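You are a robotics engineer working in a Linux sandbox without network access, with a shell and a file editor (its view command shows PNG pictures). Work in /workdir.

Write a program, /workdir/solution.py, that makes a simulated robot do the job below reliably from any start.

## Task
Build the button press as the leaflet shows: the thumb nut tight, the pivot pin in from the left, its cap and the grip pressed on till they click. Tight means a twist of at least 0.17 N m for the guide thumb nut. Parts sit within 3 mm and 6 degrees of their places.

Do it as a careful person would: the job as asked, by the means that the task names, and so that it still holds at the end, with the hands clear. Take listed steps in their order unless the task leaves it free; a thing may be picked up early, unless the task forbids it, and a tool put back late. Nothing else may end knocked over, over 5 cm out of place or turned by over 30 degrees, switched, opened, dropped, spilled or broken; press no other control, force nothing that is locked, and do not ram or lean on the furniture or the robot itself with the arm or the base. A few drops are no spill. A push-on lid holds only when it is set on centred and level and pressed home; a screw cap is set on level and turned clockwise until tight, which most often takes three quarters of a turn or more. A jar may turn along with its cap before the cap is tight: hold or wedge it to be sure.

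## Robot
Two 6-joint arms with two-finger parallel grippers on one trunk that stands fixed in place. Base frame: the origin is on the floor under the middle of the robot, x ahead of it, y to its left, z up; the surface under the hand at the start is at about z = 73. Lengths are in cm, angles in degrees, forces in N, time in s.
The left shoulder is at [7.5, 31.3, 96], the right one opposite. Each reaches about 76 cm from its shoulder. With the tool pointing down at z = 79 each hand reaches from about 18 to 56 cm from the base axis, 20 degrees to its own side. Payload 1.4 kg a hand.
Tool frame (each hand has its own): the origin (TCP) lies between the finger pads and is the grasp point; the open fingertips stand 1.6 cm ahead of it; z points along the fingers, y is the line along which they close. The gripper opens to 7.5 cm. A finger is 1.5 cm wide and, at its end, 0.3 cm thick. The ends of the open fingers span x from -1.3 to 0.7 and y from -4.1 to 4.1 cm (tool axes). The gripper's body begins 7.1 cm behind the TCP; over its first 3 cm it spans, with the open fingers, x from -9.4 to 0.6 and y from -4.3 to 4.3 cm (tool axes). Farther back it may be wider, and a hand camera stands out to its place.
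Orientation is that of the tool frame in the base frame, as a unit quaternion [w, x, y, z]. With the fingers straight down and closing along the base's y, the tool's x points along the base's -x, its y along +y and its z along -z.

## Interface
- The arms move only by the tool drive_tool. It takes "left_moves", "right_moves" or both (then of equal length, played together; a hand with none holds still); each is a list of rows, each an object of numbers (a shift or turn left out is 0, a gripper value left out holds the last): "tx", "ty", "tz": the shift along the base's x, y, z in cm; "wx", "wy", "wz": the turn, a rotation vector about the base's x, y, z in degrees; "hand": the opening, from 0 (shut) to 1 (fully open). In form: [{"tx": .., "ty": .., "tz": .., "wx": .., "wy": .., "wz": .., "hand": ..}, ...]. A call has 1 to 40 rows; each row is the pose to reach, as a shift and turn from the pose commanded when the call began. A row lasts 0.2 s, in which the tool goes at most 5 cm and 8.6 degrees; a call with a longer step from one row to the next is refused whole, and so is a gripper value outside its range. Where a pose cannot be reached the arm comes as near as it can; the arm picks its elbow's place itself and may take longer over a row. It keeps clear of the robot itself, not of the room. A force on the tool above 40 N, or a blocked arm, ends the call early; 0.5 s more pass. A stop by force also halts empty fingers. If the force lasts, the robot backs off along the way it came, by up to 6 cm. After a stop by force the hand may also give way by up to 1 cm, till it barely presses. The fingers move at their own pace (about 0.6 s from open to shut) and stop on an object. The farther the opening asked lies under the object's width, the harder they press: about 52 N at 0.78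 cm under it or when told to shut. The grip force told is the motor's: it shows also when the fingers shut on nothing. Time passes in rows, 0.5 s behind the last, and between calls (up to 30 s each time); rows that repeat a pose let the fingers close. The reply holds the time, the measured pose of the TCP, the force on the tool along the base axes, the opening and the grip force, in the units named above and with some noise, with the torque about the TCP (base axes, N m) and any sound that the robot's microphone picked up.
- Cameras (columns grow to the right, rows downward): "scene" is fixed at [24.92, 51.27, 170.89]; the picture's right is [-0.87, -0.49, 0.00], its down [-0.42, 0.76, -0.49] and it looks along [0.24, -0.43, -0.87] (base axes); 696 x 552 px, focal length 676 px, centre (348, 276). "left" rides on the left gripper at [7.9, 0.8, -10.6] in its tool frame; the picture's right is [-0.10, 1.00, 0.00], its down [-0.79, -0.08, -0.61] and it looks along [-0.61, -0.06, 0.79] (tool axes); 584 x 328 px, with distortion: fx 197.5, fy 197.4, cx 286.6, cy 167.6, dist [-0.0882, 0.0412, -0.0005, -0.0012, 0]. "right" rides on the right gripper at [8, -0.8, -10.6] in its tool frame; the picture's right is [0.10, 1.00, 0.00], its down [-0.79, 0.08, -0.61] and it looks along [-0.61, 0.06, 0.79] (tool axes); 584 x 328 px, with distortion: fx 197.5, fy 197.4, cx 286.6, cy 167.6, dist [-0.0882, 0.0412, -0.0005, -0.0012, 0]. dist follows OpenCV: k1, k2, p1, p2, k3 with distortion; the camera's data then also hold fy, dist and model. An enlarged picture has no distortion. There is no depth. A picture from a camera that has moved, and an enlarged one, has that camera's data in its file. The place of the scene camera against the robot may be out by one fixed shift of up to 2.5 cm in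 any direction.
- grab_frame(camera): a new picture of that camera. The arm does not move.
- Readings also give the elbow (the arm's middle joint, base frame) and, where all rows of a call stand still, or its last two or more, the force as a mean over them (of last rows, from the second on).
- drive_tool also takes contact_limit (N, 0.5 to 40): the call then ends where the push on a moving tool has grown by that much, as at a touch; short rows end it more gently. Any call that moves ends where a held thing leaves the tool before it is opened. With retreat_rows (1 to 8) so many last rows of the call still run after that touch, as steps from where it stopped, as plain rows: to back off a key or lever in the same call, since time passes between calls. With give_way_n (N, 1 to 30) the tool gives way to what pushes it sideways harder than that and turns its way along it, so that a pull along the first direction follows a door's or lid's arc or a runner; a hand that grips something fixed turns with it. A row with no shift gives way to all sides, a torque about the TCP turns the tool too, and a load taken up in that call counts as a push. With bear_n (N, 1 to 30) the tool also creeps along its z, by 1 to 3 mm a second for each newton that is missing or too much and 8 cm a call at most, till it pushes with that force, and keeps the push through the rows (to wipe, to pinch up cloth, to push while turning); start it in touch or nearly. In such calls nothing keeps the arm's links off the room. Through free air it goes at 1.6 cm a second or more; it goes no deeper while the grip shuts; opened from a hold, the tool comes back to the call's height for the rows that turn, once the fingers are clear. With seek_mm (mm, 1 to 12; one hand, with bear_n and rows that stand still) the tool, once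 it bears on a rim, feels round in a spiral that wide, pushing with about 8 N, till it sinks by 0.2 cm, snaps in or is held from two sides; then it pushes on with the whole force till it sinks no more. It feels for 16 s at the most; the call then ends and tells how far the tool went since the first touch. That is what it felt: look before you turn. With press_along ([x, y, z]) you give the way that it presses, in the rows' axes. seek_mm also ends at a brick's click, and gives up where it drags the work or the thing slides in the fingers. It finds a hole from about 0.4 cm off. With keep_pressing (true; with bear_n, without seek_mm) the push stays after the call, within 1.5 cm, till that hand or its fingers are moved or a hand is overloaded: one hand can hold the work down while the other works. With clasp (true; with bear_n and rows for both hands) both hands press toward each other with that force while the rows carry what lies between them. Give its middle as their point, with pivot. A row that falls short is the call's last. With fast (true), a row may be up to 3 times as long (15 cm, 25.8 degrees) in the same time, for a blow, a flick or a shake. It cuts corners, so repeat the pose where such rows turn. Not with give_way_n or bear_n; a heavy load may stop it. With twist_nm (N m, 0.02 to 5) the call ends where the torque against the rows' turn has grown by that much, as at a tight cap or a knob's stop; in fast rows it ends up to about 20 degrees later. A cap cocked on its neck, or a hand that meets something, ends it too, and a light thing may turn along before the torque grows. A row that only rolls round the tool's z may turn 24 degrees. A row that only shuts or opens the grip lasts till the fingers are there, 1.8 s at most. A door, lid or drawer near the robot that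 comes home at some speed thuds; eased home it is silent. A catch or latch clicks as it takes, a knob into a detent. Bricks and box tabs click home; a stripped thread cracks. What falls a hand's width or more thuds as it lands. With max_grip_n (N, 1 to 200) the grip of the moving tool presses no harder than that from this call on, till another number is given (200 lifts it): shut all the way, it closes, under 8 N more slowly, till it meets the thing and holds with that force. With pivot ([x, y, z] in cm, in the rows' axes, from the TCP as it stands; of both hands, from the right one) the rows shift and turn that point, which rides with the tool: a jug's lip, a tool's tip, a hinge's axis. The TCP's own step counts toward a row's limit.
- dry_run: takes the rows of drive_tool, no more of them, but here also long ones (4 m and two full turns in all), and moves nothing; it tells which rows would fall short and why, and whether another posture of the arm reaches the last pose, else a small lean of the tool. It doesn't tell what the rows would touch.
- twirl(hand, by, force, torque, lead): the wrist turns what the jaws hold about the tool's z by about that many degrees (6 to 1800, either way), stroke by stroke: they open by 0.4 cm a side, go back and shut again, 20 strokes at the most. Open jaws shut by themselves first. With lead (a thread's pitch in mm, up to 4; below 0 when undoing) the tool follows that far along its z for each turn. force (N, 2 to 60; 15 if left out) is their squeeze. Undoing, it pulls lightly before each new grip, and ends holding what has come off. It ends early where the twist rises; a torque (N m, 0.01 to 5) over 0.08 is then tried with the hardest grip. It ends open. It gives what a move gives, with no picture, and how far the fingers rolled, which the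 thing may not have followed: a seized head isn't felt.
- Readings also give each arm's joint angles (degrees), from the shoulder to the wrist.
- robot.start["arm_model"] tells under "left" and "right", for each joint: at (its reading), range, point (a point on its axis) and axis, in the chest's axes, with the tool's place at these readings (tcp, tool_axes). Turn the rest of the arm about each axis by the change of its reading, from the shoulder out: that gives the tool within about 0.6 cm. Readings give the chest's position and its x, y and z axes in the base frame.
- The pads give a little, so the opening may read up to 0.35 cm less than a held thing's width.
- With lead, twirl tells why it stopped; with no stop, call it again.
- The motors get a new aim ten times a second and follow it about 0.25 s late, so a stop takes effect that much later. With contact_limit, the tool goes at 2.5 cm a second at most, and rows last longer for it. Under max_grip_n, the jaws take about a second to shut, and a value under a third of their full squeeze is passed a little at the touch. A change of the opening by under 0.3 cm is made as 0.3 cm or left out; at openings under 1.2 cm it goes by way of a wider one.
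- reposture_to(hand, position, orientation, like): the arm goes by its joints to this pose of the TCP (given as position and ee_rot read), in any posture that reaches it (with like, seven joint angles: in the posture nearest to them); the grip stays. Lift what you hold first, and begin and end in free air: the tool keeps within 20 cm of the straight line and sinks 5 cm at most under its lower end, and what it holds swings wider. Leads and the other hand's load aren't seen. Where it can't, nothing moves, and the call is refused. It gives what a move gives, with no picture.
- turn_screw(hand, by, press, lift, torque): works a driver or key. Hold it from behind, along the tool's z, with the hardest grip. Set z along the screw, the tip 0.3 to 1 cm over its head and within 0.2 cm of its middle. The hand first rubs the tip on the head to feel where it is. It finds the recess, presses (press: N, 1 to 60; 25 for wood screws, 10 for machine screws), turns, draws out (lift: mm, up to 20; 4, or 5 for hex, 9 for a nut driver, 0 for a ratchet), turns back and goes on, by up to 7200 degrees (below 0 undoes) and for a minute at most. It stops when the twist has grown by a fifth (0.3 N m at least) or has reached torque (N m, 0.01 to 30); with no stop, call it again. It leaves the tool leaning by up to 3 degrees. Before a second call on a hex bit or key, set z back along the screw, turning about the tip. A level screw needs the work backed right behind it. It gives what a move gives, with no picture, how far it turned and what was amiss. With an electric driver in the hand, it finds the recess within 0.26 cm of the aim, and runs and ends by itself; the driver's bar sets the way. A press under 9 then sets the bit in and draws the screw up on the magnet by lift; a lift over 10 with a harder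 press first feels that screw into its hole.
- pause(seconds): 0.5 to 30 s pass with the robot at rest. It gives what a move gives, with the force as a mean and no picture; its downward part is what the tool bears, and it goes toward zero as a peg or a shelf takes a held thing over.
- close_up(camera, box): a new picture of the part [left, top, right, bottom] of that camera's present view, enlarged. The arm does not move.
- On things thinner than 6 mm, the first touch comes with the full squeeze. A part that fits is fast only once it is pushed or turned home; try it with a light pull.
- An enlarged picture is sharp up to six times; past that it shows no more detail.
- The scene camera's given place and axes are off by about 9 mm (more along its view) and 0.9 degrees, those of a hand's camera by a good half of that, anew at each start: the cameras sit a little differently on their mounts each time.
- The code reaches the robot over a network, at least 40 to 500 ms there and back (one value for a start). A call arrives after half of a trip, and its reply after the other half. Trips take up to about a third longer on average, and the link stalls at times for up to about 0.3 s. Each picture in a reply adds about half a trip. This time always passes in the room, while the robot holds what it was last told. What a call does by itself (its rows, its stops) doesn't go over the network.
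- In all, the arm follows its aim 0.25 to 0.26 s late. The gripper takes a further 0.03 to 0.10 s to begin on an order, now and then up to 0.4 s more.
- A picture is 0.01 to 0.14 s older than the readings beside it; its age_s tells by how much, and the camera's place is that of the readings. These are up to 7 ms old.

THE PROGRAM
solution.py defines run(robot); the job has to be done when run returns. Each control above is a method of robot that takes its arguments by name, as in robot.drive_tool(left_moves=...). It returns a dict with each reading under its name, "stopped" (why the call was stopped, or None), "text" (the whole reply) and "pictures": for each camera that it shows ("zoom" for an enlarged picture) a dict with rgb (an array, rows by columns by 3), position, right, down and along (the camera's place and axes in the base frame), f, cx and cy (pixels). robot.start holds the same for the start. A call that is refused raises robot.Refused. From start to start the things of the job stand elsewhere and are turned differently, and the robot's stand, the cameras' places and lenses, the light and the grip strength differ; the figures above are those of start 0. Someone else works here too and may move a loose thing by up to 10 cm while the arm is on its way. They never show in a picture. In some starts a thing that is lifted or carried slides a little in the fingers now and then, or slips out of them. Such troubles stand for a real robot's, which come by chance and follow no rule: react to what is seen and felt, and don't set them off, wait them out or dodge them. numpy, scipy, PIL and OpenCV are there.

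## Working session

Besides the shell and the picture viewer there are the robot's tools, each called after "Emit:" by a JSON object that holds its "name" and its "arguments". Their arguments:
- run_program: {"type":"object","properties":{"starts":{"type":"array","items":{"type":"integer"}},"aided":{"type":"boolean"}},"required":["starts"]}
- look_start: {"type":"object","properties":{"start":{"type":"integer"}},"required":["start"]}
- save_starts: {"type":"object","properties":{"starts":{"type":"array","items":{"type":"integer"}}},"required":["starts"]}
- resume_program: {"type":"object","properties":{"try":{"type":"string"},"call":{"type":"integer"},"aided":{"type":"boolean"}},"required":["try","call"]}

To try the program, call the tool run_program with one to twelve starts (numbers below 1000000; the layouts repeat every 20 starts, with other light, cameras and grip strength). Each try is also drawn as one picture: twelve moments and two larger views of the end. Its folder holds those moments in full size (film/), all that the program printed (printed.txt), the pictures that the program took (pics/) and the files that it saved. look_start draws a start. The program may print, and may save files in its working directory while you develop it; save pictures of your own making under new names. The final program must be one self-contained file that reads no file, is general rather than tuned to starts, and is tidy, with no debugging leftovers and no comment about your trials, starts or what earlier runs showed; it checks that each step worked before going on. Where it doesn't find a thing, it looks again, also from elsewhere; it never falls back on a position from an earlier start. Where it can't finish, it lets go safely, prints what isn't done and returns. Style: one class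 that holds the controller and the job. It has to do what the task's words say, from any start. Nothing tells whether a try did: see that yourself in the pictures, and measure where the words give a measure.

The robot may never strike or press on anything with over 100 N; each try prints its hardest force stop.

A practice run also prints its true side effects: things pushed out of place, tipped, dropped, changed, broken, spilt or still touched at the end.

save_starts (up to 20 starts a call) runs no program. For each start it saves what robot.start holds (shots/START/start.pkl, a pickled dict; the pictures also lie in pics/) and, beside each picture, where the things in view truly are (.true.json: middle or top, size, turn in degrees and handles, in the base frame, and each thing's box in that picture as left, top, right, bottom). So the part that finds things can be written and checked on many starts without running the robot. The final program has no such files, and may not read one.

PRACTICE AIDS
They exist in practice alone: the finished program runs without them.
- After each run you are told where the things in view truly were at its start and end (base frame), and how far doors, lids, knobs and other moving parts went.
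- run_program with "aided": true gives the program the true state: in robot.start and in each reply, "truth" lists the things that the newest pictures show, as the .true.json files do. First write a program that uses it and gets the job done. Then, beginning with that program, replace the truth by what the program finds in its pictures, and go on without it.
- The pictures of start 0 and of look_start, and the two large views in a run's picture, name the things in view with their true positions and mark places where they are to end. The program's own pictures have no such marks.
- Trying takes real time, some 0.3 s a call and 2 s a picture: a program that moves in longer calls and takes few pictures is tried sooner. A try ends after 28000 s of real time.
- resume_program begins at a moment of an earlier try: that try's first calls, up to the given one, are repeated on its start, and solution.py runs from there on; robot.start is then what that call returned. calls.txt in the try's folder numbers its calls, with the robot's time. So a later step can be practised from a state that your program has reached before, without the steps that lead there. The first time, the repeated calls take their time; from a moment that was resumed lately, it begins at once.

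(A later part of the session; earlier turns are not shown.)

Emit:
{"name": "run_program", "arguments": {"starts": [181,187,195,196,197,198,199,210,211,212], "aided": true}}

```text
start 181: the program ran to its end; ended at 2323 s after 1096 calls; force stops 0; side effects: none; picture: runs/060_start181/film.png
truly, at the start (base frame, cm): press frame middle [51.7, -5.7, 85.1], turned -13.0 degrees; lower die middle [53.2, 13.9, 76.4], turned -87.0 degrees; guide bush middle [45.1, 13.9, 74.8], turned -98.0 degrees; return spring middle [61.7, 10.2, 74.2], turned 133.0 degrees; press ram middle [41.1, 29.5, 78.0], turned -163.0 degrees; press lever middle [35.7, -30.1, 74.0], turned 11.0 degrees; pivot pin middle [53.0, 19.4, 77.0], turned -87.0 degrees; edge guide middle [73.7, -26.5, 74.1], turned -77.0 degrees; pivot cap middle [52.7, -29.3, 73.8], turned 89.0 degrees; lever grip middle [46.2, -32.4, 74.4], turned 27.0 degrees; guide thumb nut middle [61.5, -23.9, 73.9], turned -149.0 degrees; pink coat button middle [61.2, 53.2, 74.2], turned 146.0 degrees; blue coat button middle [61.3, 57.5, 74.2], turned -82.0 degrees
truly, at the end (base frame, cm): press frame middle [48.4, -7.8, 85.1], turned -84.0 degrees; lower die middle [44.0, -6.5, 78.9], turned 51.0 degrees; guide bush middle [43.9, -6.5, 89.5], turned -137.0 degrees; return spring middle [43.8, -6.5, 92.5], turned 108.0 degrees; press ram middle [43.9, -6.5, 89.7], turned 149.0 degrees; press lever middle [42.0, -6.7, 95.7], turned -84.0 degrees; pivot pin middle [49.5, -5.9, 95.7], turned -174.0 degrees; edge guide middle [44.7, -12.8, 79.8], turned -84.0 degrees; pivot cap middle [49.8, -8.8, 95.7], turned 6.0 degrees; lever grip middle [33.0, -7.7, 95.6], turned -85.0 degrees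; guide thumb nut middle [44.6, -13.1, 80.2], turned -90.0 degrees
Trying again, as the guide slipped out of the right hand
Trying again, as the guide slipped out of the right hand
Trying again, as there was no way to turn the guide over
The press is built.

start 187: the program ran to its end; ended at 1731 s after 1032 calls; force stops 0; side effects: none; picture: runs/060_start187/film.png
truly, at the start (base frame, cm): press frame middle [62.1, -14.6, 85.1], turned -94.0 degrees; lower die middle [44.4, 2.3, 76.4], turned -109.0 degrees; guide bush middle [41.7, 24.5, 74.8], turned 120.0 degrees; return spring middle [43.9, -10.9, 74.2], turned -163.0 degrees; press ram middle [55.9, 24.8, 78.0], turned 96.0 degrees; press lever middle [43.7, -34.9, 74.0], turned 4.0 degrees; pivot pin middle [46.3, 7.5, 77.0], turned -109.0 degrees; edge guide middle [67.7, -38.6, 74.1], turned -23.0 degrees; pivot cap middle [45.4, -21.1, 73.8], turned 81.0 degrees; lever grip middle [55.1, -44.2, 74.4], turned 36.0 degrees; guide thumb nut middle [54.9, -32.3, 73.9], turned -132.0 degrees; die block middle [46.3, 7.5, 74.6], turned -109.0 degrees; torn waist middle [44.0, -81.0, 74.7], turned -90.0 degrees
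truly, at the end (base frame, cm): press frame middle [46.8, -14.3, 85.1], turned -86.0 degrees; lower die middle [42.5, -12.8, 78.9], turned 15.0 degrees; guide bush middle [42.4, -12.8, 89.5], turned 100.0 degrees; return spring middle [42.4, -12.6, 92.5], turned 175.0 degrees; press ram middle [42.4, -12.7, 89.7], turned 57.0 degrees; press lever middle [40.5, -12.9, 95.7], turned -86.0 degrees; pivot pin middle [48.0, -12.3, 95.7], turned -176.0 degrees; edge guide middle [42.8, -19.1, 79.8], turned -87.0 degrees; pivot cap middle [48.2, -15.3, 95.7], turned -176.0 degrees; lever grip middle [31.5, -13.5, 95.6], turned 95.0 degrees; guide thumb nut middle [42.9, -19.4, 80.2], turned -93.0 degrees
Trying again, as the pin slipped out of the left hand
The press is built.

start 195: the program ran to its end; ended at 3216 s after 1507 calls; force stops 0; side effects: press spring on the floor; picture: runs/060_start195/film.png
truly, at the start (base frame, cm): press frame middle [52.6, -16.3, 85.1], turned -79.0 degrees; lower die middle [45.0, 1.7, 76.4], turned -114.0 degrees; guide bush middle [45.9, 20.4, 74.8], turned -98.0 degrees; return spring middle [60.1, 26.6, 74.2], turned 177.0 degrees; press ram middle [58.4, 13.9, 78.0], turned -147.0 degrees; press lever middle [34.6, -44.0, 74.0], turned 17.0 degrees; pivot pin middle [47.3, 6.7, 77.0], turned -114.0 degrees; edge guide middle [44.2, -37.2, 74.1], turned 140.0 degrees; pivot cap middle [66.5, -33.7, 73.8], turned 165.0 degrees; lever grip middle [58.5, -42.4, 74.4], turned 90.0 degrees; guide thumb nut middle [53.4, -33.8, 73.9], turned 26.0 degrees; pink coat button middle [61.2, 43.2, 74.2], turned 146.0 degrees; blue coat button middle [61.3, 47.5, 74.2], turned -82.0 degrees; die block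 middle [47.3, 6.7, 74.6], turned -114.0 degrees; black coat button middle [65.5, 43.1, 74.2], turned 12.0 degrees; teal coat button middle [65.3, 47.4, 74.2], turned -28.0 degrees
truly, at the end (base frame, cm): press frame middle [47.5, -14.6, 85.1], turned -85.0 degrees; lower die middle [43.1, -13.3, 78.9], turned 12.0 degrees; guide bush middle [43.1, -13.3, 89.5], turned -124.0 degrees; return spring middle [14.7, -28.6, 1.1], turned -64.0 degrees; press ram middle [37.1, 5.4, 74.0], turned 2.0 degrees; press lever middle [34.6, -44.0, 74.0], turned 17.0 degrees; pivot pin middle [47.2, 6.5, 77.0], turned -114.0 degrees; edge guide middle [43.6, -19.5, 79.8], turned -85.0 degrees; pivot cap middle [66.5, -33.7, 73.8], turned 165.0 degrees; lever grip middle [58.5, -42.4, 74.4], turned 90.0 degrees; guide thumb nut middle [43.7, -19.8, 80.2], turned 54.0 degrees
Trying again, as the ram or its place is not seen
Trying again, as the spring is not at its place
Trying again, as the spring is nowhere to be seen
Trying again, as the spring is nowhere to be seen
Trying again, as the spring is nowhere to be seen
Stopped, as the spring is nowhere to be seen
Not done: spring, ram, lever, pin, cap, grip

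start 196: the program ran to its end; ended at 2436 s after 828 calls; force stops 0; side effects: none; picture: runs/060_start196/film.png
truly, at the start (base frame, cm): press frame middle [55.1, -12.9, 85.1], turned -2.0 degrees; lower die middle [51.3, 4.0, 76.4], turned -94.0 degrees; guide bush middle [50.9, 24.2, 74.8], turned 82.0 degrees; return spring middle [36.5, 13.7, 74.2], turned -118.0 degrees; press ram middle [38.2, 28.6, 78.0], turned -142.0 degrees; press lever middle [34.6, -31.0, 74.0], turned -6.0 degrees; pivot pin middle [51.8, 9.5, 77.0], turned -94.0 degrees; edge guide middle [27.6, -13.2, 74.1], turned 139.0 degrees; pivot cap middle [37.8, -13.0, 73.8], turned 56.0 degrees; lever grip middle [30.7, -46.8, 74.4], turned 118.0 degrees; guide thumb nut middle [47.7, -42.8, 73.9], turned 169.0 degrees; die block middle [51.8, 9.5, 74.6], turned -94.0 degrees; leaflet middle [71.0, 21.1, 86.3], turned -86.0 degrees
truly, at the end (base frame, cm): press frame middle [55.1, -12.9, 85.1], turned -2.0 degrees; lower die middle [53.2, -17.1, 78.9], turned 24.0 degrees; guide bush middle [50.9, 24.2, 74.8], turned 82.0 degrees; return spring middle [36.5, 13.7, 74.2], turned -118.0 degrees; press ram middle [38.2, 28.6, 78.0], turned -142.0 degrees; press lever middle [34.6, -31.0, 74.0], turned -6.0 degrees; pivot pin middle [51.6, 9.1, 77.0], turned -95.0 degrees; edge guide middle [27.6, -13.2, 74.1], turned 139.0 degrees; pivot cap middle [39.3, -57.7, 73.8], turned 19.0 degrees; lever grip middle [30.7, -46.8, 74.4], turned 118.0 degrees; guide thumb nut middle [47.7, -42.8, 73.9], turned 169.0 degrees; die block middle [51.6, 9.1, 74.6], turned -95.0 degrees; leaflet middle [71.0, 21.1, 86.3], turned -86.0 degrees
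Trying again, as the frame is nowhere to be seen
Trying again, as the frame is nowhere to be seen
Trying again, as the block is nowhere to be seen
Trying again, as the block is nowhere to be seen
Trying again, as the frame is nowhere to be seen
Trying again, as the frame is nowhere to be seen
Trying again, as the frame is nowhere to be seen
CRASH solution.py", line 2986, in persist
    self.recover(trouble)
    ~~~~~~~~~~~~^^^^^^^^^
  File "solution.py", line 3162, in recover
    if s.troubles>PATIENCE: raise RuntimeError('too many troubles')
                            ^^^^^^^^^^^^^^^^^^^^^^^^^^^^^^^^^^^^^^^
RuntimeError: too many troubles

start 197: the program ran to its end; ended at 1805 s after 945 calls; force stops 0; side effects: none; picture: runs/060_start197/film.png
truly, at the start (base frame, cm): press frame middle [46.9, -14.5, 85.1], turned 179.0 degrees; lower die middle [50.1, 7.4, 76.4], turned -98.0 degrees; guide bush middle [29.4, -17.5, 74.8], turned -23.0 degrees; return spring middle [58.7, -0.2, 74.2], turned -152.0 degrees; press ram middle [43.1, 24.6, 78.0], turned 123.0 degrees; press lever middle [30.1, -39.1, 74.0], turned -28.0 degrees; pivot pin middle [50.9, 12.9, 77.0], turned -98.0 degrees; edge guide middle [42.3, -54.4, 74.1], turned -64.0 degrees; pivot cap middle [32.9, -23.1, 73.8], turned 143.0 degrees; lever grip middle [53.5, -41.7, 74.4], turned 109.0 degrees; guide thumb nut middle [45.8, -47.0, 73.9], turned -127.0 degrees; pink coat button middle [56.2, 48.2, 74.2], turned 146.0 degrees; blue coat button middle [56.3, 52.5, 74.2], turned -82.0 degrees; black coat button middle [60.5, 48.1, 74.2], turned 12.0 degrees; teal coat button middle [60.3, 52.4, 74.2], turned -28.0 degrees; shallow button tray middle [60.5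, 52.5, 73.8], turned -90.0 degrees
truly, at the end (base frame, cm): press frame middle [49.0, -9.8, 85.1], turned -84.0 degrees; lower die middle [44.7, -8.5, 78.9], turned 18.0 degrees; guide bush middle [44.5, -8.4, 89.5], turned -65.0 degrees; return spring middle [44.4, -8.4, 92.5], turned -166.0 degrees; press ram middle [44.5, -8.5, 89.7], turned 89.0 degrees; press lever middle [42.6, -8.6, 95.7], turned -84.0 degrees; pivot pin middle [50.1, -7.8, 95.7], turned 6.0 degrees; edge guide middle [45.2, -14.8, 79.8], turned -84.0 degrees; pivot cap middle [50.4, -10.7, 95.7], turned 6.0 degrees; lever grip middle [33.7, -9.6, 95.6], turned -89.0 degrees; guide thumb nut middle [45.3, -15.1, 80.2], turned -76.0 degrees
The press is built.

start 198: the program ran to its end; ended at 2093 s after 1159 calls; force stops 0; side effects: none; picture: runs/060_start198/film.png
truly, at the start (base frame, cm): press frame middle [53.6, -2.4, 85.1], turned -102.0 degrees; lower die middle [49.3, 17.4, 76.4], turned -82.0 degrees; guide bush middle [36.8, 33.0, 74.8], turned 23.0 degrees; return spring middle [46.7, 36.9, 74.2], turned -70.0 degrees; press ram middle [51.6, 29.2, 78.0], turned -165.0 degrees; press lever middle [39.0, -27.8, 74.0], turned 2.0 degrees; pivot pin middle [48.6, 22.8, 77.0], turned -82.0 degrees; edge guide middle [60.3, -23.8, 74.1], turned -103.0 degrees; pivot cap middle [44.7, -29.8, 73.8], turned 30.0 degrees; lever grip middle [51.6, -43.5, 74.4], turned 59.0 degrees; guide thumb nut middle [32.1, -35.0, 73.9], turned -27.0 degrees; die block middle [48.6, 22.8, 74.6], turned -82.0 degrees; torn waist middle [39.0, -76.0, 74.7], turned -90.0 degrees
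truly, at the end (base frame, cm): press frame middle [46.4, -5.4, 85.1], turned -84.0 degrees; lower die middle [42.0, -4.1, 78.9], turned -107.0 degrees; guide bush middle [42.0, -4.1, 89.5], turned 8.0 degrees; return spring middle [41.9, -4.0, 92.5], turned -86.0 degrees; press ram middle [41.9, -4.0, 89.7], turned 151.0 degrees; press lever middle [40.0, -4.3, 95.7], turned -84.0 degrees; edge guide middle [42.6, -10.4, 79.8], turned -84.0 degrees; pivot cap middle [47.8, -6.4, 95.7], turned 6.0 degrees; lever grip middle [31.1, -5.2, 95.6], turned -85.0 degrees; guide thumb nut middle [42.7, -10.7, 80.2], turned -90.0 degrees
Trying again, as the lever slipped out of the right hand
Trying again, as the lever is nowhere to be seen
The press is built.

start 199: the program ran to its end; ended at 1842 s after 1150 calls; force stops 0; side effects: none; picture: runs/060_start199/film.png
truly, at the start (base frame, cm): press frame middle [41.7, -12.4, 85.1], turned 168.0 degrees; lower die middle [61.4, 9.6, 76.4], turned -81.0 degrees; guide bush middle [39.7, 4.0, 74.8], turned -93.0 degrees; return spring middle [34.8, 3.8, 74.2], turned 170.0 degrees; press ram middle [40.5, 27.2, 78.0], turned -113.0 degrees; press lever middle [41.2, -38.8, 74.0], turned 21.0 degrees; pivot pin middle [60.5, 15.0, 77.0], turned -81.0 degrees; edge guide middle [69.0, -23.4, 74.1], turned -55.0 degrees; pivot cap middle [51.3, -32.2, 73.8], turned -121.0 degrees; lever grip middle [53.2, -45.6, 74.4], turned 103.0 degrees; guide thumb nut middle [59.7, -33.7, 73.9], turned 80.0 degrees; pink coat button middle [61.2, 48.2, 74.2], turned 146.0 degrees; blue coat button middle [61.3, 52.5, 74.2], turned -82.0 degrees
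truly, at the end (base frame, cm): press frame middle [47.8, -10.3, 85.1], turned -81.0 degrees; lower die middle [43.3, -9.1, 78.9], turned -152.0 degrees; guide bush middle [43.3, -9.1, 89.5], turned -128.0 degrees; return spring middle [43.4, -9.1, 92.5], turned 126.0 degrees; press ram middle [43.3, -9.1, 89.7], turned -149.0 degrees; press lever middle [41.4, -9.6, 95.7], turned -81.0 degrees; pivot pin middle [48.9, -8.2, 95.7], turned -171.0 degrees; edge guide middle [44.4, -15.3, 79.8], turned -81.0 degrees; pivot cap middle [49.3, -11.2, 95.7], turned -171.0 degrees; lever grip middle [32.5, -11.0, 95.6], turned -82.0 degrees; guide thumb nut middle [44.4, -15.7, 80.2], turned 143.0 degrees
The press is built.

start 210: the program ran to its end; ended at 2139 s after 1051 calls; force stops 0; side effects: none; picture: runs/060_start210/film.png
truly, at the start (base frame, cm): press frame middle [60.0, -12.8, 85.1], turned -9.0 degrees; lower die middle [55.7, 10.9, 76.4], turned -82.0 degrees; guide bush middle [39.9, 30.4, 74.8], turned 153.0 degrees; return spring middle [42.3, 12.7, 74.2], turned 146.0 degrees; press ram middle [32.1, 29.3, 78.0], turned -123.0 degrees; press lever middle [34.5, -27.6, 74.0], turned 0.0 degrees; pivot pin middle [54.9, 16.4, 77.0], turned -82.0 degrees; edge guide middle [42.1, -13.2, 74.1], turned -92.0 degrees; pivot cap middle [31.7, -5.8, 73.8], turned -27.0 degrees; lever grip middle [45.9, -31.4, 74.4], turned -54.0 degrees; guide thumb nut middle [40.9, -22.7, 73.9], turned 36.0 degrees; die block middle [54.9, 16.4, 74.6], turned -82.0 degrees; torn waist middle [34.0, -76.0, 74.7], turned -90.0 degrees; new waist middle [45.0, -76.0, 74.7], turned -90.0 degrees
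truly, at the end (base frame, cm): press frame middle [48.7, -9.0, 85.1], turned -85.0 degrees; lower die middle [44.3, -7.6, 78.9], turned -107.0 degrees; guide bush middle [44.3, -7.7, 89.5], turned 126.0 degrees; return spring middle [44.2, -7.7, 92.5], turned 117.0 degrees; press ram middle [44.3, -7.7, 89.7], turned -163.0 degrees; press lever middle [42.3, -7.8, 95.7], turned -86.0 degrees; pivot pin middle [49.8, -7.1, 95.7], turned 5.0 degrees; edge guide middle [44.7, -13.9, 79.8], turned -86.0 degrees; pivot cap middle [50.0, -10.0, 95.7], turned 5.0 degrees; lever grip middle [33.3, -8.5, 95.6], turned 95.0 degrees; guide thumb nut middle [44.8, -14.2, 80.2], turned -162.0 degrees
The press is built.

start 211: the program ran to its end; ended at 1616 s after 987 calls; force stops 0; side effects: none; picture: runs/060_start211/film.png
truly, at the start (base frame, cm): press frame middle [65.4, -14.0, 85.1], turned -92.0 degrees; lower die middle [55.7, 18.9, 76.4], turned -104.0 degrees; guide bush middle [38.1, 18.3, 74.8], turned -114.0 degrees; return spring middle [42.3, -9.7, 74.2], turned -27.0 degrees; press ram middle [62.5, 28.8, 78.0], turned -42.0 degrees; press lever middle [32.5, -24.1, 74.0], turned -6.0 degrees; pivot pin middle [57.1, 24.2, 77.0], turned -104.0 degrees; edge guide middle [53.4, 7.2, 74.1], turned -171.0 degrees; pivot cap middle [37.0, -14.0, 73.8], turned 0.0 degrees; lever grip middle [59.0, -41.0, 74.4], turned 118.0 degrees; guide thumb nut middle [48.3, -20.8, 73.9], turned -177.0 degrees; torn waist middle [39.0, -76.0, 74.7], turned -90.0 degrees; pink coat button middle [61.2, 58.2, 74.2], turned 146.0 degrees
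truly, at the end (base frame, cm): press frame middle [48.1, -10.5, 85.1], turned -83.0 degrees; lower die middle [43.7, -9.4, 78.9], turned -148.0 degrees; guide bush middle [43.6, -9.3, 89.5], turned -158.0 degrees; return spring middle [43.6, -9.2, 92.5], turned 43.0 degrees; press ram middle [43.6, -9.2, 89.7], turned -86.0 degrees; press lever middle [41.7, -9.5, 95.7], turned -83.0 degrees; pivot pin middle [49.2, -8.5, 95.7], turned -173.0 degrees; edge guide middle [44.4, -15.6, 79.8], turned -83.0 degrees; pivot cap middle [49.6, -11.5, 95.7], turned 7.0 degrees; lever grip middle [32.8, -10.7, 95.6], turned -85.0 degrees; guide thumb nut middle [44.5, -15.9, 80.2], turned -89.0 degrees
The press is built.

start 212: the program ran to its end; ended at 1576 s after 961 calls; force stops 0; side effects: none; picture: runs/060_start212/film.png
truly, at the start (base frame, cm): press frame middle [54.0, -9.7, 85.1], turned -91.0 degrees; lower die middle [47.6, 16.0, 76.4], turned -117.0 degrees; guide bush middle [38.1, 2.4, 74.8], turned 161.0 degrees; return spring middle [53.1, 6.9, 74.2], turned -116.0 degrees; press ram middle [59.6, 26.8, 78.0], turned 88.0 degrees; press lever middle [41.1, -35.8, 74.0], turned -2.0 degrees; pivot pin middle [50.1, 20.9, 77.0], turned -117.0 degrees; edge guide middle [59.1, -28.4, 74.1], turned 142.0 degrees; pivot cap middle [42.8, -23.5, 73.8], turned -103.0 degrees; lever grip middle [51.7, -53.9, 74.4], turned -112.0 degrees; guide thumb nut middle [58.4, -36.2, 73.9], turned -70.0 degrees; die block middle [50.1, 20.9, 74.6], turned -117.0 degrees; pink coat button middle [61.2, 53.2, 74.2], turned 146.0 degrees; torn waist middle [39.0, -81.0, 74.7], turned -90.0 degrees; blue coat button middle [61.3, 57.5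, 74.2], turned -82.0 degrees
truly, at the end (base frame, cm): press frame middle [48.6, -9.5, 85.1], turned -89.0 degrees; lower die middle [44.4, -7.8, 78.9], turned -148.0 degrees; guide bush middle [44.3, -7.8, 89.5], turned -136.0 degrees; return spring middle [44.2, -7.7, 92.5], turned -130.0 degrees; press ram middle [44.3, -7.7, 89.7], turned 43.0 degrees; press lever middle [42.3, -8.0, 95.7], turned -88.0 degrees; pivot pin middle [49.9, -7.7, 95.7], turned -180.0 degrees; edge guide middle [44.4, -14.1, 79.8], turned -89.0 degrees; pivot cap middle [49.9, -10.6, 95.7], turned 0.0 degrees; lever grip middle [33.4, -8.3, 95.6], turned -89.0 degrees; guide thumb nut middle [44.4, -14.4, 80.2], turned -36.0 degrees
The press is built.
```

```bash
cd /workdir; grep -n "TROUBLE\|forget\|leant on" runs/060_start195/log.txt | head -30; echo; grep -n "TROUBLE\|forget\|leant on" runs/060_start196/log.txt | head -30; ls runs/060_start196/cp runs/060_start195/cp
```

```text
351:[#645 t=1350 real=1986 cpu=201] TROUBLE ram the ram or its place is not seen
372:[#675 t=1417 real=2068 cpu=213] forget ['spring'] None
373:[#675 t=1417 real=2068 cpu=213] see_seated TROUBLE the spring is not at its place
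374:[#675 t=1417 real=2068 cpu=213] TROUBLE ram the spring is not at its place
391:[#696 t=1449 real=2110 cpu=220] forget ['spring'] None
392:[#696 t=1449 real=2110 cpu=220] see_seated TROUBLE the spring is not at its place
409:[#901 t=1882 real=2750 cpu=456] forget ['spring'] None
410:[#901 t=1882 real=2750 cpu=456] see_seated TROUBLE the spring is not at its place
429:[#1106 t=2341 real=3352 cpu=707] forget ['spring'] None
430:[#1106 t=2341 real=3352 cpu=707] see_seated TROUBLE the spring is not at its place
447:[#1323 t=2795 real=3856 cpu=976] forget ['spring'] None
448:[#1323 t=2795 real=3856 cpu=976] see_seated TROUBLE the spring is not at its place

1:[#34 t=137 real=317 cpu=68] find_frame TROUBLE the frame is nowhere to be seen
2:[#34 t=137 real=317 cpu=68] take_bearings TROUBLE the frame is nowhere to be seen
21:[#130 t=472 real=867 cpu=230] find_frame TROUBLE the frame is nowhere to be seen
47:[#267 t=751 real=1222 cpu=368] forget ['block'] None
77:[#486 t=1397 real=1979 cpu=665] find_frame TROUBLE the frame is nowhere to be seen
90:[#513 t=1464 real=2094 cpu=710] forget ['block'] None
103:[#551 t=1570 real=2238 cpu=757] forget ['block'] None
117:[#602 t=1701 real=2418 cpu=823] forget ['block'] None
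137:[#643 t=1786 real=2546 cpu=861] forget ['block'] None
160:[#739 t=2090 real=2894 cpu=969] find_frame TROUBLE the frame is nowhere to be seen
172:[#792 t=2274 real=3139 cpu=1076] find_frame TROUBLE the frame is nowhere to be seen
175:[#828 t=2436 real=3316 cpu=1166] find_frame TROUBLE the frame is nowhere to be seen
runs/060_start195/cp:
bush.pkl
die.pkl
guide.pkl
home.pkl
nut.pkl
ready.pkl
spring.pkl

runs/060_start196/cp:
die.pkl
ready.pkl
```

View /workdir/runs/060_start196/film.png

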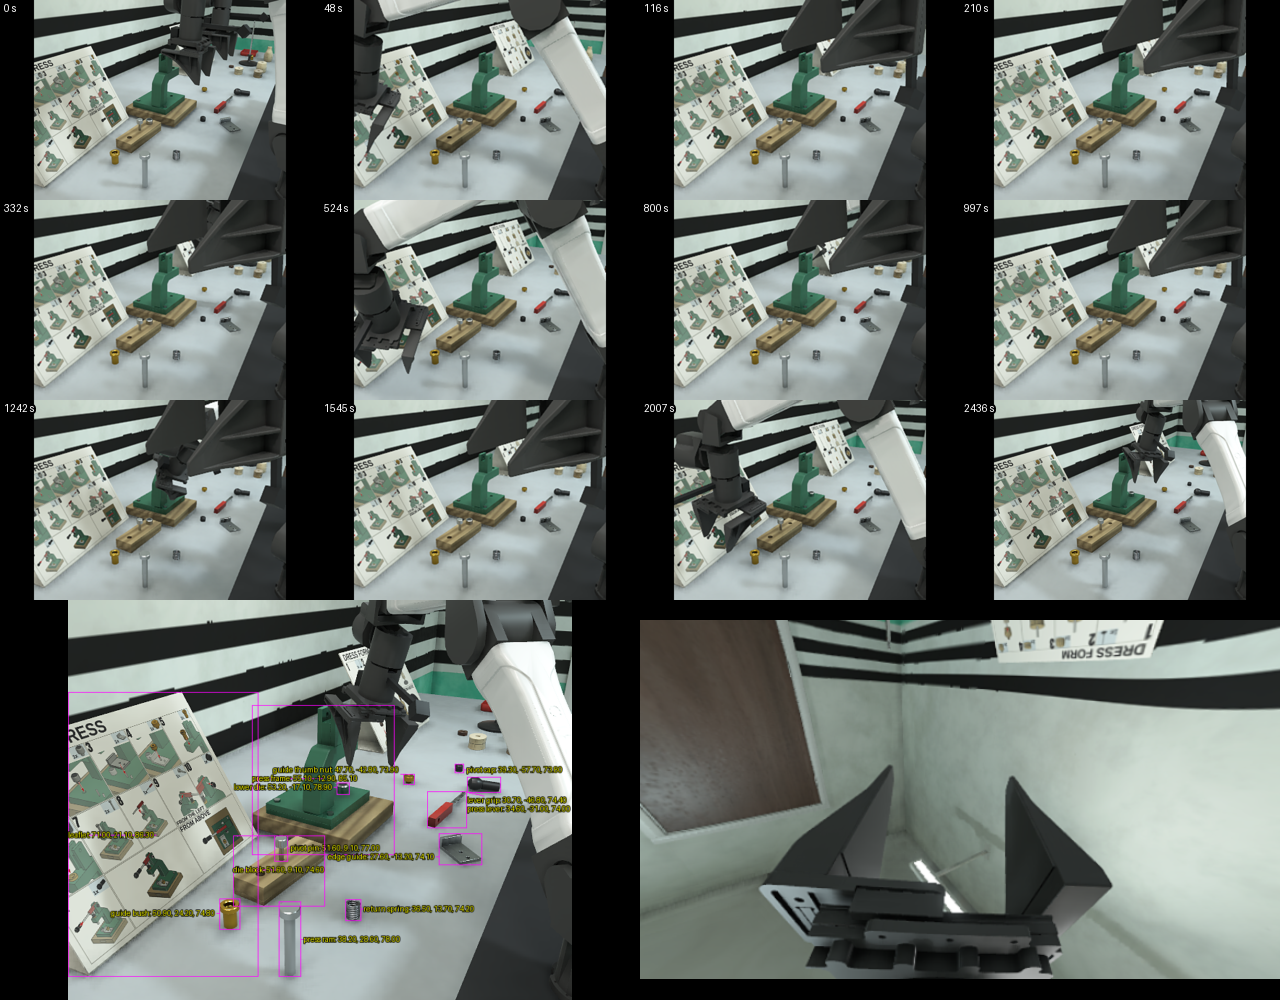

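```bash
cd /workdir; cut -c1-260 runs/060_start196/log.txt | head -80
```

```text
[#34 t=137 real=317 cpu=68] find_frame TROUBLE the frame is nowhere to be seen
[#34 t=137 real=317 cpu=68] take_bearings TROUBLE the frame is nowhere to be seen
[#34 t=137 real=317 cpu=68] recover [Trouble('the frame is nowhere to be seen')] None
   v32 right frame ok 0.56 [-0.55  0.44  0.   -0.   -0.   -0.19]
[#54 t=215 real=540 cpu=118] find_frame [] None
   v35 right frame ok 0.66 [0.02 0.47 0.   0.01 0.02 0.41]
   v36 right frame ok 0.58 [-0.18  0.15 -0.15  0.01  0.02  0.1 ]
   v37 right frame ok 0.62 [-0.03  0.08 -0.26  0.03 -0.01  0.29]
   v38 right frame ok 0.64 [-0.01  0.03 -0.01  0.02  0.14  0.02]
   v39 right frame ok 0.63 [-0.07  0.03  0.01 -0.03  0.06  0.21]
   v41 left frame ok 0.62 [ 0.39 -1.08  0.01  0.01  0.   -1.33]
   v42 left frame ok 0.61 [-0.01 -0.1  -0.05 -0.03  0.05 -0.04]
   v43 left frame ok 0.53 [-0.01 -0.02 -0.   -0.01  0.01 -0.  ]
   v44 left frame ok 0.64 [-0.07  0.19 -0.02 -0.02  0.01  0.23]
   v45 left frame ok 0.71 [-0.01  0.04  0.01  0.01  0.01  0.03]
   v46 scene frame FAILED 0.30 [0. 0. 0. 0. 0. 0.]
   v55 right frame ok 0.63 [-0.04  0.08 -0.   -0.01  0.01  0.01]
[#94 t=332 real=689 cpu=161] find_frame [] None
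[#94 t=332 real=689 cpu=161] take_bearings [] None
   v57 scene frame FAILED 0.30 [0. 0. 0. 0. 0. 0.]
[#130 t=472 real=867 cpu=230] find_frame TROUBLE the frame is nowhere to be seen
[#130 t=472 real=867 cpu=230] recover [Trouble('the frame is nowhere to be seen')] None
   v79 scene frame FAILED 0.30 [0. 0. 0. 0. 0. 0.]
   v86 left frame ok 0.54 [ 0.06 -0.17 -0.02  0.02  0.02 -0.05]
[#142 t=512 real=935 cpu=256] find_frame [] None
[#167 t=568 real=1019 cpu=293] refute ['cap'] None
[#167 t=568 real=1019 cpu=293] inspect_loose ['cap'] None
[#169 t=572 real=1023 cpu=294] refute ['spring'] None
[#169 t=572 real=1023 cpu=294] inspect_loose ['spring'] None
[#171 t=575 real=1026 cpu=295] inspect_loose ['guide'] None
[#174 t=585 real=1032 cpu=296] inspect_loose ['lever'] None
[#188 t=600 real=1050 cpu=301] inspect_loose ['grip'] None
[#190 t=602 real=1052 cpu=301] inspect_loose ['nut'] None
[#198 t=613 real=1062 cpu=304] inspect_loose ['cap'] None
[#230 t=645 real=1095 cpu=313] inspect_loose ['spring'] None
[#232 t=650 real=1098 cpu=314] inspect_loose ['bush'] None
[#234 t=652 real=1100 cpu=314] inspect_loose ['ram'] None
[#236 t=656 real=1102 cpu=315] inspect_loose ['die'] None
[#238 t=659 real=1104 cpu=315] inspect_loose ['pin'] None
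[#238 t=659 real=1104 cpu=315] survey 87 pics; sought ['die', 'guide', 'nut', 'bush', 'spring', 'ram', 'lever', 'pin', 'cap', 'grip', 'block'] errors {} frame [ 55.15 -13.82  -2.64] ([55.1, -12.9], -2.0, 0)
   v166 scene frame FAILED 0.32 [0. 0. 0. 0. 0. 0.]
   v181 right frame ok 0.50 [ 0.03  0.04 -0.02  0.04  0.02 -0.05]
[#263 t=751 real=1217 cpu=367] find_frame [] None
   v183 guide loose 0.12 None
   v184 cap loose 0.09 None
   v185 block loose 0.26 None
[#267 t=751 real=1222 cpu=368] forget ['block'] None
   v186 pin loose 0.15 None
   v187 die loose 0.12 None
   v188 ram loose 0.18 None
   v189 bush loose 0.10 None
   v190 spring loose 0.15 None
[#316 t=841 real=1292 cpu=386] recover [Trouble('the block is nowhere to be seen')] None
   v223 scene frame FAILED 0.30 [0. 0. 0. 0. 0. 0.]
   v241 right frame ok 0.54 [-0.15 -0.04  0.    0.    0.   -0.01]
[#346 t=962 real=1459 cpu=466] find_frame [] None
   v243 guide loose 0.12 None
   v244 cap loose 0.10 None
   v245 pin loose 0.15 None
   v246 die loose 0.12 None
   v247 ram loose 0.19 None
   v248 bush loose 0.10 None
   v249 spring loose 0.17 None
[#392 t=1057 real=1539 cpu=481] recover [Trouble('the block is nowhere to be seen')] None
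   v274 scene frame FAILED 0.22 [0. 0. 0. 0. 0. 0.]
   v293 right frame ok 0.61 [ 0.07 -0.01  0.   -0.    0.    0.  ]
[#424 t=1187 real=1726 cpu=564] find_frame [] None
   v295 guide loose 0.11 None
   v296 cap loose 0.10 None
   v297 pin loose 0.15 None
   v298 die loose 0.13 None
   v299 ram loose 0.19 None
   v300 bush loose 0.10 None
   v301 spring loose 0.17 None
[#450 t=1242 real=1777 cpu=574] survey 40 pics; sought ['block'] errors {} frame [ 55.03 -13.16  -2.38] ([55.1, -12.9], -2.0, 0)
   v314 scene frame FAILED 0.32 [0. 0. 0. 0. 0. 0.]
[#486 t=1397 real=1979 cpu=665] find_frame TROUBLE the frame is nowhere to be seen
[#486 t=1397 real=1979 cpu=665] recover [Trouble('the frame is nowhere to be seen')] None
   v337 scene frame FAILED 0.32 [0. 0. 0. 0. 0. 0.]
   v347 right frame ok 0.63 [-0.07  0.01 -0.   -0.   -0.   -0.01]
```

```bash
cd /workdir; cat src/e_find.py
```

```text
    # ------------------------------------------------------------ finding things

    def overviews(self, near=None):
        """Whole views of the table: the scene camera's first, then the hands' of what has been seen the least."""
        area = WORK_AREA + Z
        unseen = np.ones(len(area)) if near is None else np.exp(-nearest(area, near) / 12)
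        view = self.look('scene')
        for _ in range(8):
            yield view
            solids = self.cover(view['name'], [*self.loose, *([] if view['name'] == 'scene' else ['arms'])])['solids']
            unseen = unseen * np.where(self.open_to(view, area, solids), .03, 1)
            solids, choices = self.cover('scene', [*self.loose, *self.seated, 'arms'])['solids'], []
            for point in self.random.choice(area, 14, p=unseen / unseen.sum()):
                hand = 'left' if point[1] > self.random.normal() * 12 else 'right'
                for q in self.viewpoints(hand, point, (28, 42), 300, ['arm'])[:6]:
                    guess = dict(self.lens_of(hand), camera=forward(hand, q) @ self.mount(hand))
                    choices.append((unseen @ self.open_to(guess, area, solids), hand, q))
            if choices:
                _, hand, q = max(choices, key=lambda choice: choice[0])
                self.clear_of(hand, q)
                self.travel(hand, q, FULL_GAP)
                view = self.look(hand)

    def lens_of(self, name):
        lens = self.lens[name]
        return dict(name=name, f=lens['f'], centre=np.array([lens['cx'], lens['cy']]), size=np.array(lens['rgb'].shape[1::-1]))

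    @staticmethod
    def open_to(view, points, solids):
        """Which points a view shows well."""
        eye = view['camera'][:3, 3]
        good = in_view(view, points, 25) & (np.linalg.norm(points - eye, axis=1) < view['f'] / 4.2)
        if view['name'] in SIDE:
            good &= project(view, points)[:, 1] < .62 * view['size'][1]
        good[good] = ~hidden(points[good], eye, solids, 1.5)
        return good

    def patches(self, view, tint, height):
        """The middles of the largest patches of a tint that a view shows, taken to be that high over the table."""
        mask = cv2.morphologyEx(np.uint8(tints(view['rgb'], view['white'])[tint]), cv2.MORPH_OPEN, np.ones((5, 5)))
        _, _, stats, middles = cv2.connectedComponentsWithStats(mask)
        points = on_level(view, middles[1 + np.argsort(-stats[1:, 4])], self.level() + height)
        return points[on_table(points)]

    def spot_frame(self, view):
        """The frame's pose as a view shows it and a closer view of it, or None. Its size there tells how far off it is."""
        view, trust = self.covered(view, 'frame', *self.seated), trust_of(3, 3, 3, .7, .7, 6)
        for centre in self.patches(view, 'green', 9)[:2]:
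            centres = on_level(view, project(view, centre), centre[2] + np.array([[-6], [-3], [0], [3], [6]]))
            poses = pose(turn(2, np.arange(0, 360, 8)), centres[:, None] - 9 * Z) @ shift(-1.5, -5.5, 0)
            match = search(FRAME_SHAPE, poses.reshape(-1, 4, 4), view, 6, trust, (0, 4, 8), tries=12)
            near = self.covered(self.look(view['name'], apply(match.pose, (1, 4, 10)), 18), 'frame', *self.seated)
            ray = match.pose[:3, 3] - near['camera'][:3, 3]
            match = search(FRAME_SHAPE, shift(np.outer([0, -.02, .02], ray)) @ match.pose, near, 1, trust, (0, 4, 8), cell=3)
            shown, whole = ((edges[:, 2] > ARM[2][0]).sum() for edges in (
                outline(FRAME_SHAPE, match.pose, near), outline(FRAME_SHAPE, match.pose, dict(near, cover=NOTHING), -999)))
            if match.score > LIKELY and shown > .5 * whole:  # the base alone does not tell which way it faces
                return match.pose, near

    def find_frame(self):
        for view in self.overviews():
            T, near = self.spot_frame(view) or (None, None)
            if T is None:
                continue
            if self.frame_anchor is None:
                self.frame_anchor = pose(turn(2, heading(T[:3, 0])), [*T[:2, 3], TABLE])
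            else:
                self.unsettle_frame(2, 5, T)
            if self.see_frame(near, 2., T):
                return
        raise Trouble('the frame is nowhere to be seen')

    def fixtures_in(self, view):
        """The large things beyond the work that a view shows, such as the leaflet's stand, as tall boxes."""
        xs, ys = np.arange(58., 96), np.arange(-84., 84)
        grid = np.stack([*np.meshgrid(xs, ys), np.full((len(ys), len(xs)), self.level())], -1)
        busy = cv2.remap(clutter(view, .5 * scale_of(view)), np.float32(project(view, grid)), None, cv2.INTER_LINEAR) > BUSY
        busy &= ~hidden(grid.reshape(-1, 3), view['camera'][:3, 3], self.cover(view['name'])['solids'], 2.).reshape(busy.shape)
        busy = cv2.morphologyEx(np.uint8(busy), cv2.MORPH_CLOSE, np.ones((3, 3)))
        _, labels, stats, _ = cv2.connectedComponentsWithStats(cv2.morphologyEx(busy, cv2.MORPH_OPEN, np.ones((4, 4))))
        strips = ((stats[:, 4] > 140)[labels] & (labels > 0)).reshape(-1, 6, len(xs)).any(1)
        fronts = grey_opening(np.where(strips.any(1), xs[strips.argmax(1)], 120), 3)
        return [box_of((x - 1, 130), (y - 1.5, y + 6.5), (TABLE, TABLE + 27)) for x, y in zip(fronts, ys[::6]) if x < 120]

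    def see_surroundings(self):
        """Finds the table's front edge and the large things on it."""
        view, edge = self.covered(self.look('scene')), join(wire([(0, -60, 0), (0, 45, 0)], 1.))
        lines = [fit(edge, shift(x, 0, self.level()), view, trust_of(1, .01, .01, .01, .01, 1), (3, 2, 1)) for x in range(18, 33)]
        self.front = max([18] + [line.pose[0, 3] for line in lines if line.score > .4])
        self.fixtures = self.fixtures_in(view)

    def hints(self, view, near):
        """Points at which a view shows something small and unknown: the plainest first, or the nearest to some points."""
        view, scale = self.covered(view, *([] if near is None else ['frame'])), scale_of(view)
        busy = clutter(view, .7 * scale)
        peaks = np.argwhere((busy == cv2.dilate(busy, np.ones((int(2.5 * scale) | 1,) * 2))) & (busy > BUSY))
        points = on_level(view, peaks[:, ::-1], self.level() + 1)
        depth = -distance(points, self.fixtures_in(view))
        rank = -busy[tuple(peaks.T)] if near is None else nearest(points, near) / 100
        order = np.argsort((depth > 0) + rank)
        sharp = np.linalg.norm(points - view['camera'][:3, 3], axis=1) < view['f'] / 3.6
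        likely = on_table(points, 0 if near is None else 6) & (depth < 7) & sharp & (points[:, 0] > self.front)
        points = points[order][likely[order]]
        return points[~hidden(points, view['camera'][:3, 3], view['cover']['solids'], .5)]

    def ground(self, view, point):
        """The height of what a thing rests on where a view shows the point."""
        for x, y, (_, top) in (ARM, PLATE, WOOD):
            local = apply(inverse(self.frame()), on_level(view, project(view, point), self.level() + top + 1))
            if x[0] < local[0] < x[1] and y[0] < local[1] < y[1]:
                return self.level() + top
        return self.level()

    def match_at(self, name, view, point, rests):
        """The worth and the pose of the best match of a part that rests in one of these ways where a view shows the point."""
        part, middle, fits = PARTS[name], middle_of(name), []
        for rest in rests:
            centre = on_level(view, project(view, point), apply(rest, middle)[2])
            yaws = [0] if is_round(name, rest) else np.arange(0, 180 if name == 'block' else 360, 12 - size_of(name) // 3)
            poses = shift(centre * [1, 1, 0]) @ pose(turn(2, yaws)) @ rest
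            trust = level_trust(rest, 1, .01 if len(yaws) == 1 else 8)
            match = search(part.shape, poses, view, .5 * size_of(name) + 1, trust, middle, True, 3, 3 if len(yaws) == 1 else 6)
            swings = [[swung(match.pose, core_of(name).mean(0), half + a) for a in (0, -4, 4)]
                      for half in (0, 180) if len(yaws) > 1 and match.score > .3]
            matches = [match] + [search(part.shape, swing, view, 1.5, trust, middle, True) for swing in swings]
            fits += [(self.worth(name, match, view) * self.credit(name, match, view), levelled(rest, match.pose))
                     for match in matches]
        return max(fits, key=lambda found: found[0])

    def credit(self, name, match, view):
        """How far a new match is believed: less if it is much hidden, stands in a pattern or borrows the frame's edges."""
        part, T = PARTS[name], match.pose
        if match.score < .3:
            return 0.
        whole = len(outline(part.shape, T, dict(view, cover=NOTHING), -999))
        if name in IN_BLOCK and T[2, 2] > .9:
            return min(1, 2 * match.count / whole)
        crowd = crowding(view, apply(T, corners_of(part.boxes)), self.level())
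        borrowed = shared_edges(view, part.shape, T, FRAME_SHAPE, self.frame())
        return min(1, 1.25 * match.count / whole) * min(1, 1.15 - 2.5 * crowd) * min(1, 1.1 - borrowed)

    def worth(self, name, match, view):
        """A match's score: less if its colour is wrong or it sticks in the frame, more for the coil, which never fits closely."""
        core = apply(match.pose, core_of(name))
        tint = max(tint_share(view, core, TINT.get(name, 'grey')), .5 * tint_share(view, core, 'grey') * (name == 'cap'))
        inside = distance(apply(match.pose, [box.pose[:3, 3] for box in PARTS[name].boxes] + [(0, -15, 1)] * (name == 'lever')),
                          boxes_at(self.frame(), FRAME_BOXES)).min() < 0
        return match.score * min(1, tint / .6, match.count / 40, 1 - .5 * inside) * (1.25 if name == 'spring' else 1)

    def identify(self, camera, points, rests, on_frame=False):
        """Looks closely at points and takes note of the things there; rests tells how each that is sought may rest."""
        eye, found = self.camera(camera)[:3, 3], []
        for point in points:
            sure = {name: T for name, (worth, T) in self.sort_out(found).items() if worth > SURE}
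            if len(sure) == len(rests):
                break
            if any(hidden(point[None], eye, moved(T, PARTS[name].shape)['solids'], .6)[0] for name, T in sure.items()):
                continue
            near = self.covered(self.look(camera, point, 12 if {'lever', 'block'} & set(rests) - set(sure) else 8))
            column, row = project(near, point).astype(int)
            reach = int(3.5 * near['f'] / np.linalg.norm(point - eye))
            shown = tints(near['rgb'][max(row - reach, 0):row + reach, max(column - reach, 0):column + reach], near['white'])
            ground = shift(0, 0, self.ground(near, point) if on_frame else self.level())
            found += [(*self.match_at(name, near, point, ground @ rests[name]), name) for name in rests
                      if shown[TINT.get(name, 'grey')].sum() > .02 * reach ** 2]
        for name, (worth, self.loose[name]) in self.sort_out(found).items():
            if name != 'block' and (on_frame or camera in SIDE or worth < .55):
                self.unsure.append(name)
                self.faint.add(name)

    def sort_out(self, found):
        """Of matches (worth, pose, name), the best likely one of each thing such that no two overlap."""
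        chosen, taken = {}, [box for name, T in self.loose.items() if name != 'block' for box in boxes_at(T, PARTS[name].boxes)]
        for worth, T, name in sorted(found, key=lambda entry: -entry[0] * size_of(entry[2]) ** .15):
            refuted = any(other == name and np.linalg.norm(point - T[:3, 3]) < 1.5 for other, point in self.refuted)
            if (worth > LIKELY and name not in chosen and not refuted and T[0, 3] > self.front
                    and distance(apply(T, core_of(name)), taken).min() > .1):
                chosen[name] = worth, T
                taken += boxes_at(T, PARTS[name].boxes)
        return chosen

    def missing(self):
        known = [*self.loose, *self.seated, *(name for name, _ in self.held.values())]
        return [name for name in PARTS if name not in known]

    def whereabouts(self, any_way):
        """Where the missing things were last seen, if they may lie in any way."""
        return [self.last_seen.get(name, WORK_AREA.mean(0)) for name in self.missing()] if any_way else None

    def seek(self, view, near=None):
        """Takes note of the missing things that a view shows: as they are laid out, or lying in any way near some points."""
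        camera, eye = view['name'], view['camera'][:3, 3]
        if 'block' in self.missing():
            points = self.patches(view, 'yellow', 2)
            points = points[~hidden(points, eye, self.cover(camera)['solids'], .5)]
            self.identify(camera, points[:5], dict(block=RESTS['block'][:1]))
        standing = {name: [shift(0, 0, rise)] for name, rise in IN_BLOCK.items() if name in self.missing()}
        if standing and 'block' in self.loose:
            holes = apply(self.loose['block'], BLOCK_HOLES)
            self.identify(camera, holes[in_view(view, holes)], standing)
        rests = {name: RESTS[name][:1 if near is None else None] for name in self.missing()
                 if name != 'block' and (near is not None or name not in IN_BLOCK)}
        if rests:
            self.identify(camera, self.hints(view, near)[:20 + 3 * len(rests)], rests, near is not None)

    def shows(self, view, name):
        """Whether a loose thing's place is open to a view."""
        points = apply(self.loose[name], core_of(name))
        points = points[points[:, 2] >= np.median(points[:, 2])]
        solids = self.cover(view['name'], [name, 'block', *IN_BLOCK])['solids']
        return (in_view(view, points, 10) & ~hidden(points, view['camera'][:3, 3], solids, .8)).mean() > .8

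    def glance(self, view):
        """Checks the loose things that a view shows, and forgets those that are gone."""
        for name in [name for name in self.loose if self.shows(view, name)]:
            T = self.loose[name]
            seen = self.see_loose(name, T, self.look(view['name'], apply(T, middle_of(name)), 3 + .6 * size_of(name)), 1.5)
            if seen is not None:
                self.loose[name] = levelled(T, seen)
            elif name not in self.faint:
                self.forget(name)

    def forget(self, name):
        """Takes note that a thing is not where it was."""
        self.last_seen[name] = apply(self.place_of(name), middle_of(name))
        self.held = {hand: load for hand, load in self.held.items() if load[0] != name}
        self.fast.discard(name)
        self.focus_on(None)
        for places in (self.loose, self.seated):
            places.pop(name, None)

    def refute(self, name):
        """Takes note that what looked like a part is something else."""
        self.refuted.append((name, self.loose.pop(name)[:3, 3]))

    def doubt(self, name):
        """Has a loose part looked for anew; not at the same place, if it was never plainly seen there."""
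        (self.refute if name in self.faint else self.forget)(name)

    def check_frame(self):
        """Makes sure of the frame's place, and finds it anew if it has been moved."""
        if not self.see_frame(self.look('scene', apply(self.frame(), (1, 4, 10)), 18), 2.):
            self.find_frame()

    def survey(self):
        """Makes sure of the places of the frame and of all loose things."""
        self.park_both()
        self.check_frame()
        self.glance(self.look('scene'))
        for name in set(self.missing()) & set(self.last_seen) & self.tried:
            if np.linalg.norm(self.last_seen[name] - apply(self.frame() @ PARTS[name].seat, middle_of(name))) < 5:
                self.seated[name] = PARTS[name].seat
                with suppress(Lost):
                    self.see_seated(name)
                self.park_both()
        for any_way in (False, True)[set(self.missing()) <= set(self.last_seen):]:
            for view in self.overviews(self.whereabouts(any_way)) if self.missing() else ():
                self.seek(view, self.whereabouts(any_way))
                if view['name'] == 'scene' and not any_way and set(self.missing()) & set(ALIKE):
                    self.unsure += [name for name in ALIKE if name in self.loose and name not in self.unsure]
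                while self.unsure:
                    self.inspect_loose(self.unsure.pop(), any_way)
                if not self.missing():
                    break
        self.refuted = []
        if self.missing():
            raise Trouble(f'the {self.missing()[0]} is nowhere to be seen')

    def view_from_near(self, point, marks, without=()):
        """Puts a hand where its camera sees a point, and most marks, obliquely from near; returns the hand."""
        solids, choices = self.cover('scene', [*without, 'arms'])['solids'], []
        for distances, hand in product(((17, 32), (30, 48)), SIDE):
            for q in self.viewpoints(hand, point, distances, 700, ['arm'])[:50] if len(choices) < 20 or distances[0] < 20 else ():
                eye = (forward(hand, q) @ self.mount(hand))[:3, 3]
                cost = 4 * hidden(marks, eye, solids, .4).mean() + abs(angle(eye - point, Z) - 50) / 50
                cost += np.linalg.norm(eye - point) / 20
                choices.append((cost + np.abs(q - self.joints(hand)).max() / 200 + self.random.random() / 5, hand, q))
        if not choices:
            raise Trouble('there is no room to look from near')
        _, hand, q = min(choices, key=lambda choice: choice[0])
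        self.clear_of(hand, q)
        self.travel(hand, q, FULL_GAP)
        return hand

    def inspect_loose(self, name, any_way):
        """Makes sure from near that a part is there, that it is not a missing one of like size, and which way up it lies."""
        T = self.loose[name]
        point = apply(T, middle_of(name))
        try:
            hand = self.view_from_near(point, apply(T, core_of(name))[::3], [name])
        except Trouble:
            return self.refute(name)
        view = self.covered(self.look(hand, point, 3.5 + .6 * size_of(name)), name)
        ground = shift(0, 0, self.ground(view, point))
        rests = {other: list(ground @ RESTS[other][:None if any_way else 1]) for other in ALIKE
                 if other in self.missing() and name in ALIKE}
        as_found = [shift(point * [-1, -1, 0]) @ T] * (not any_way or name in IN_BLOCK)
        rests[name] = as_found + list(ground @ RESTS[name]) * any_way
        worth, seen, best = max(((*self.match_at(other, view, point, rests[other]), other) for other in rests),
                                key=lambda found: found[0])
        if worth < LIKELY or best != name:
            self.refute(name)
        if worth > LIKELY:
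            self.loose[best] = seen
```

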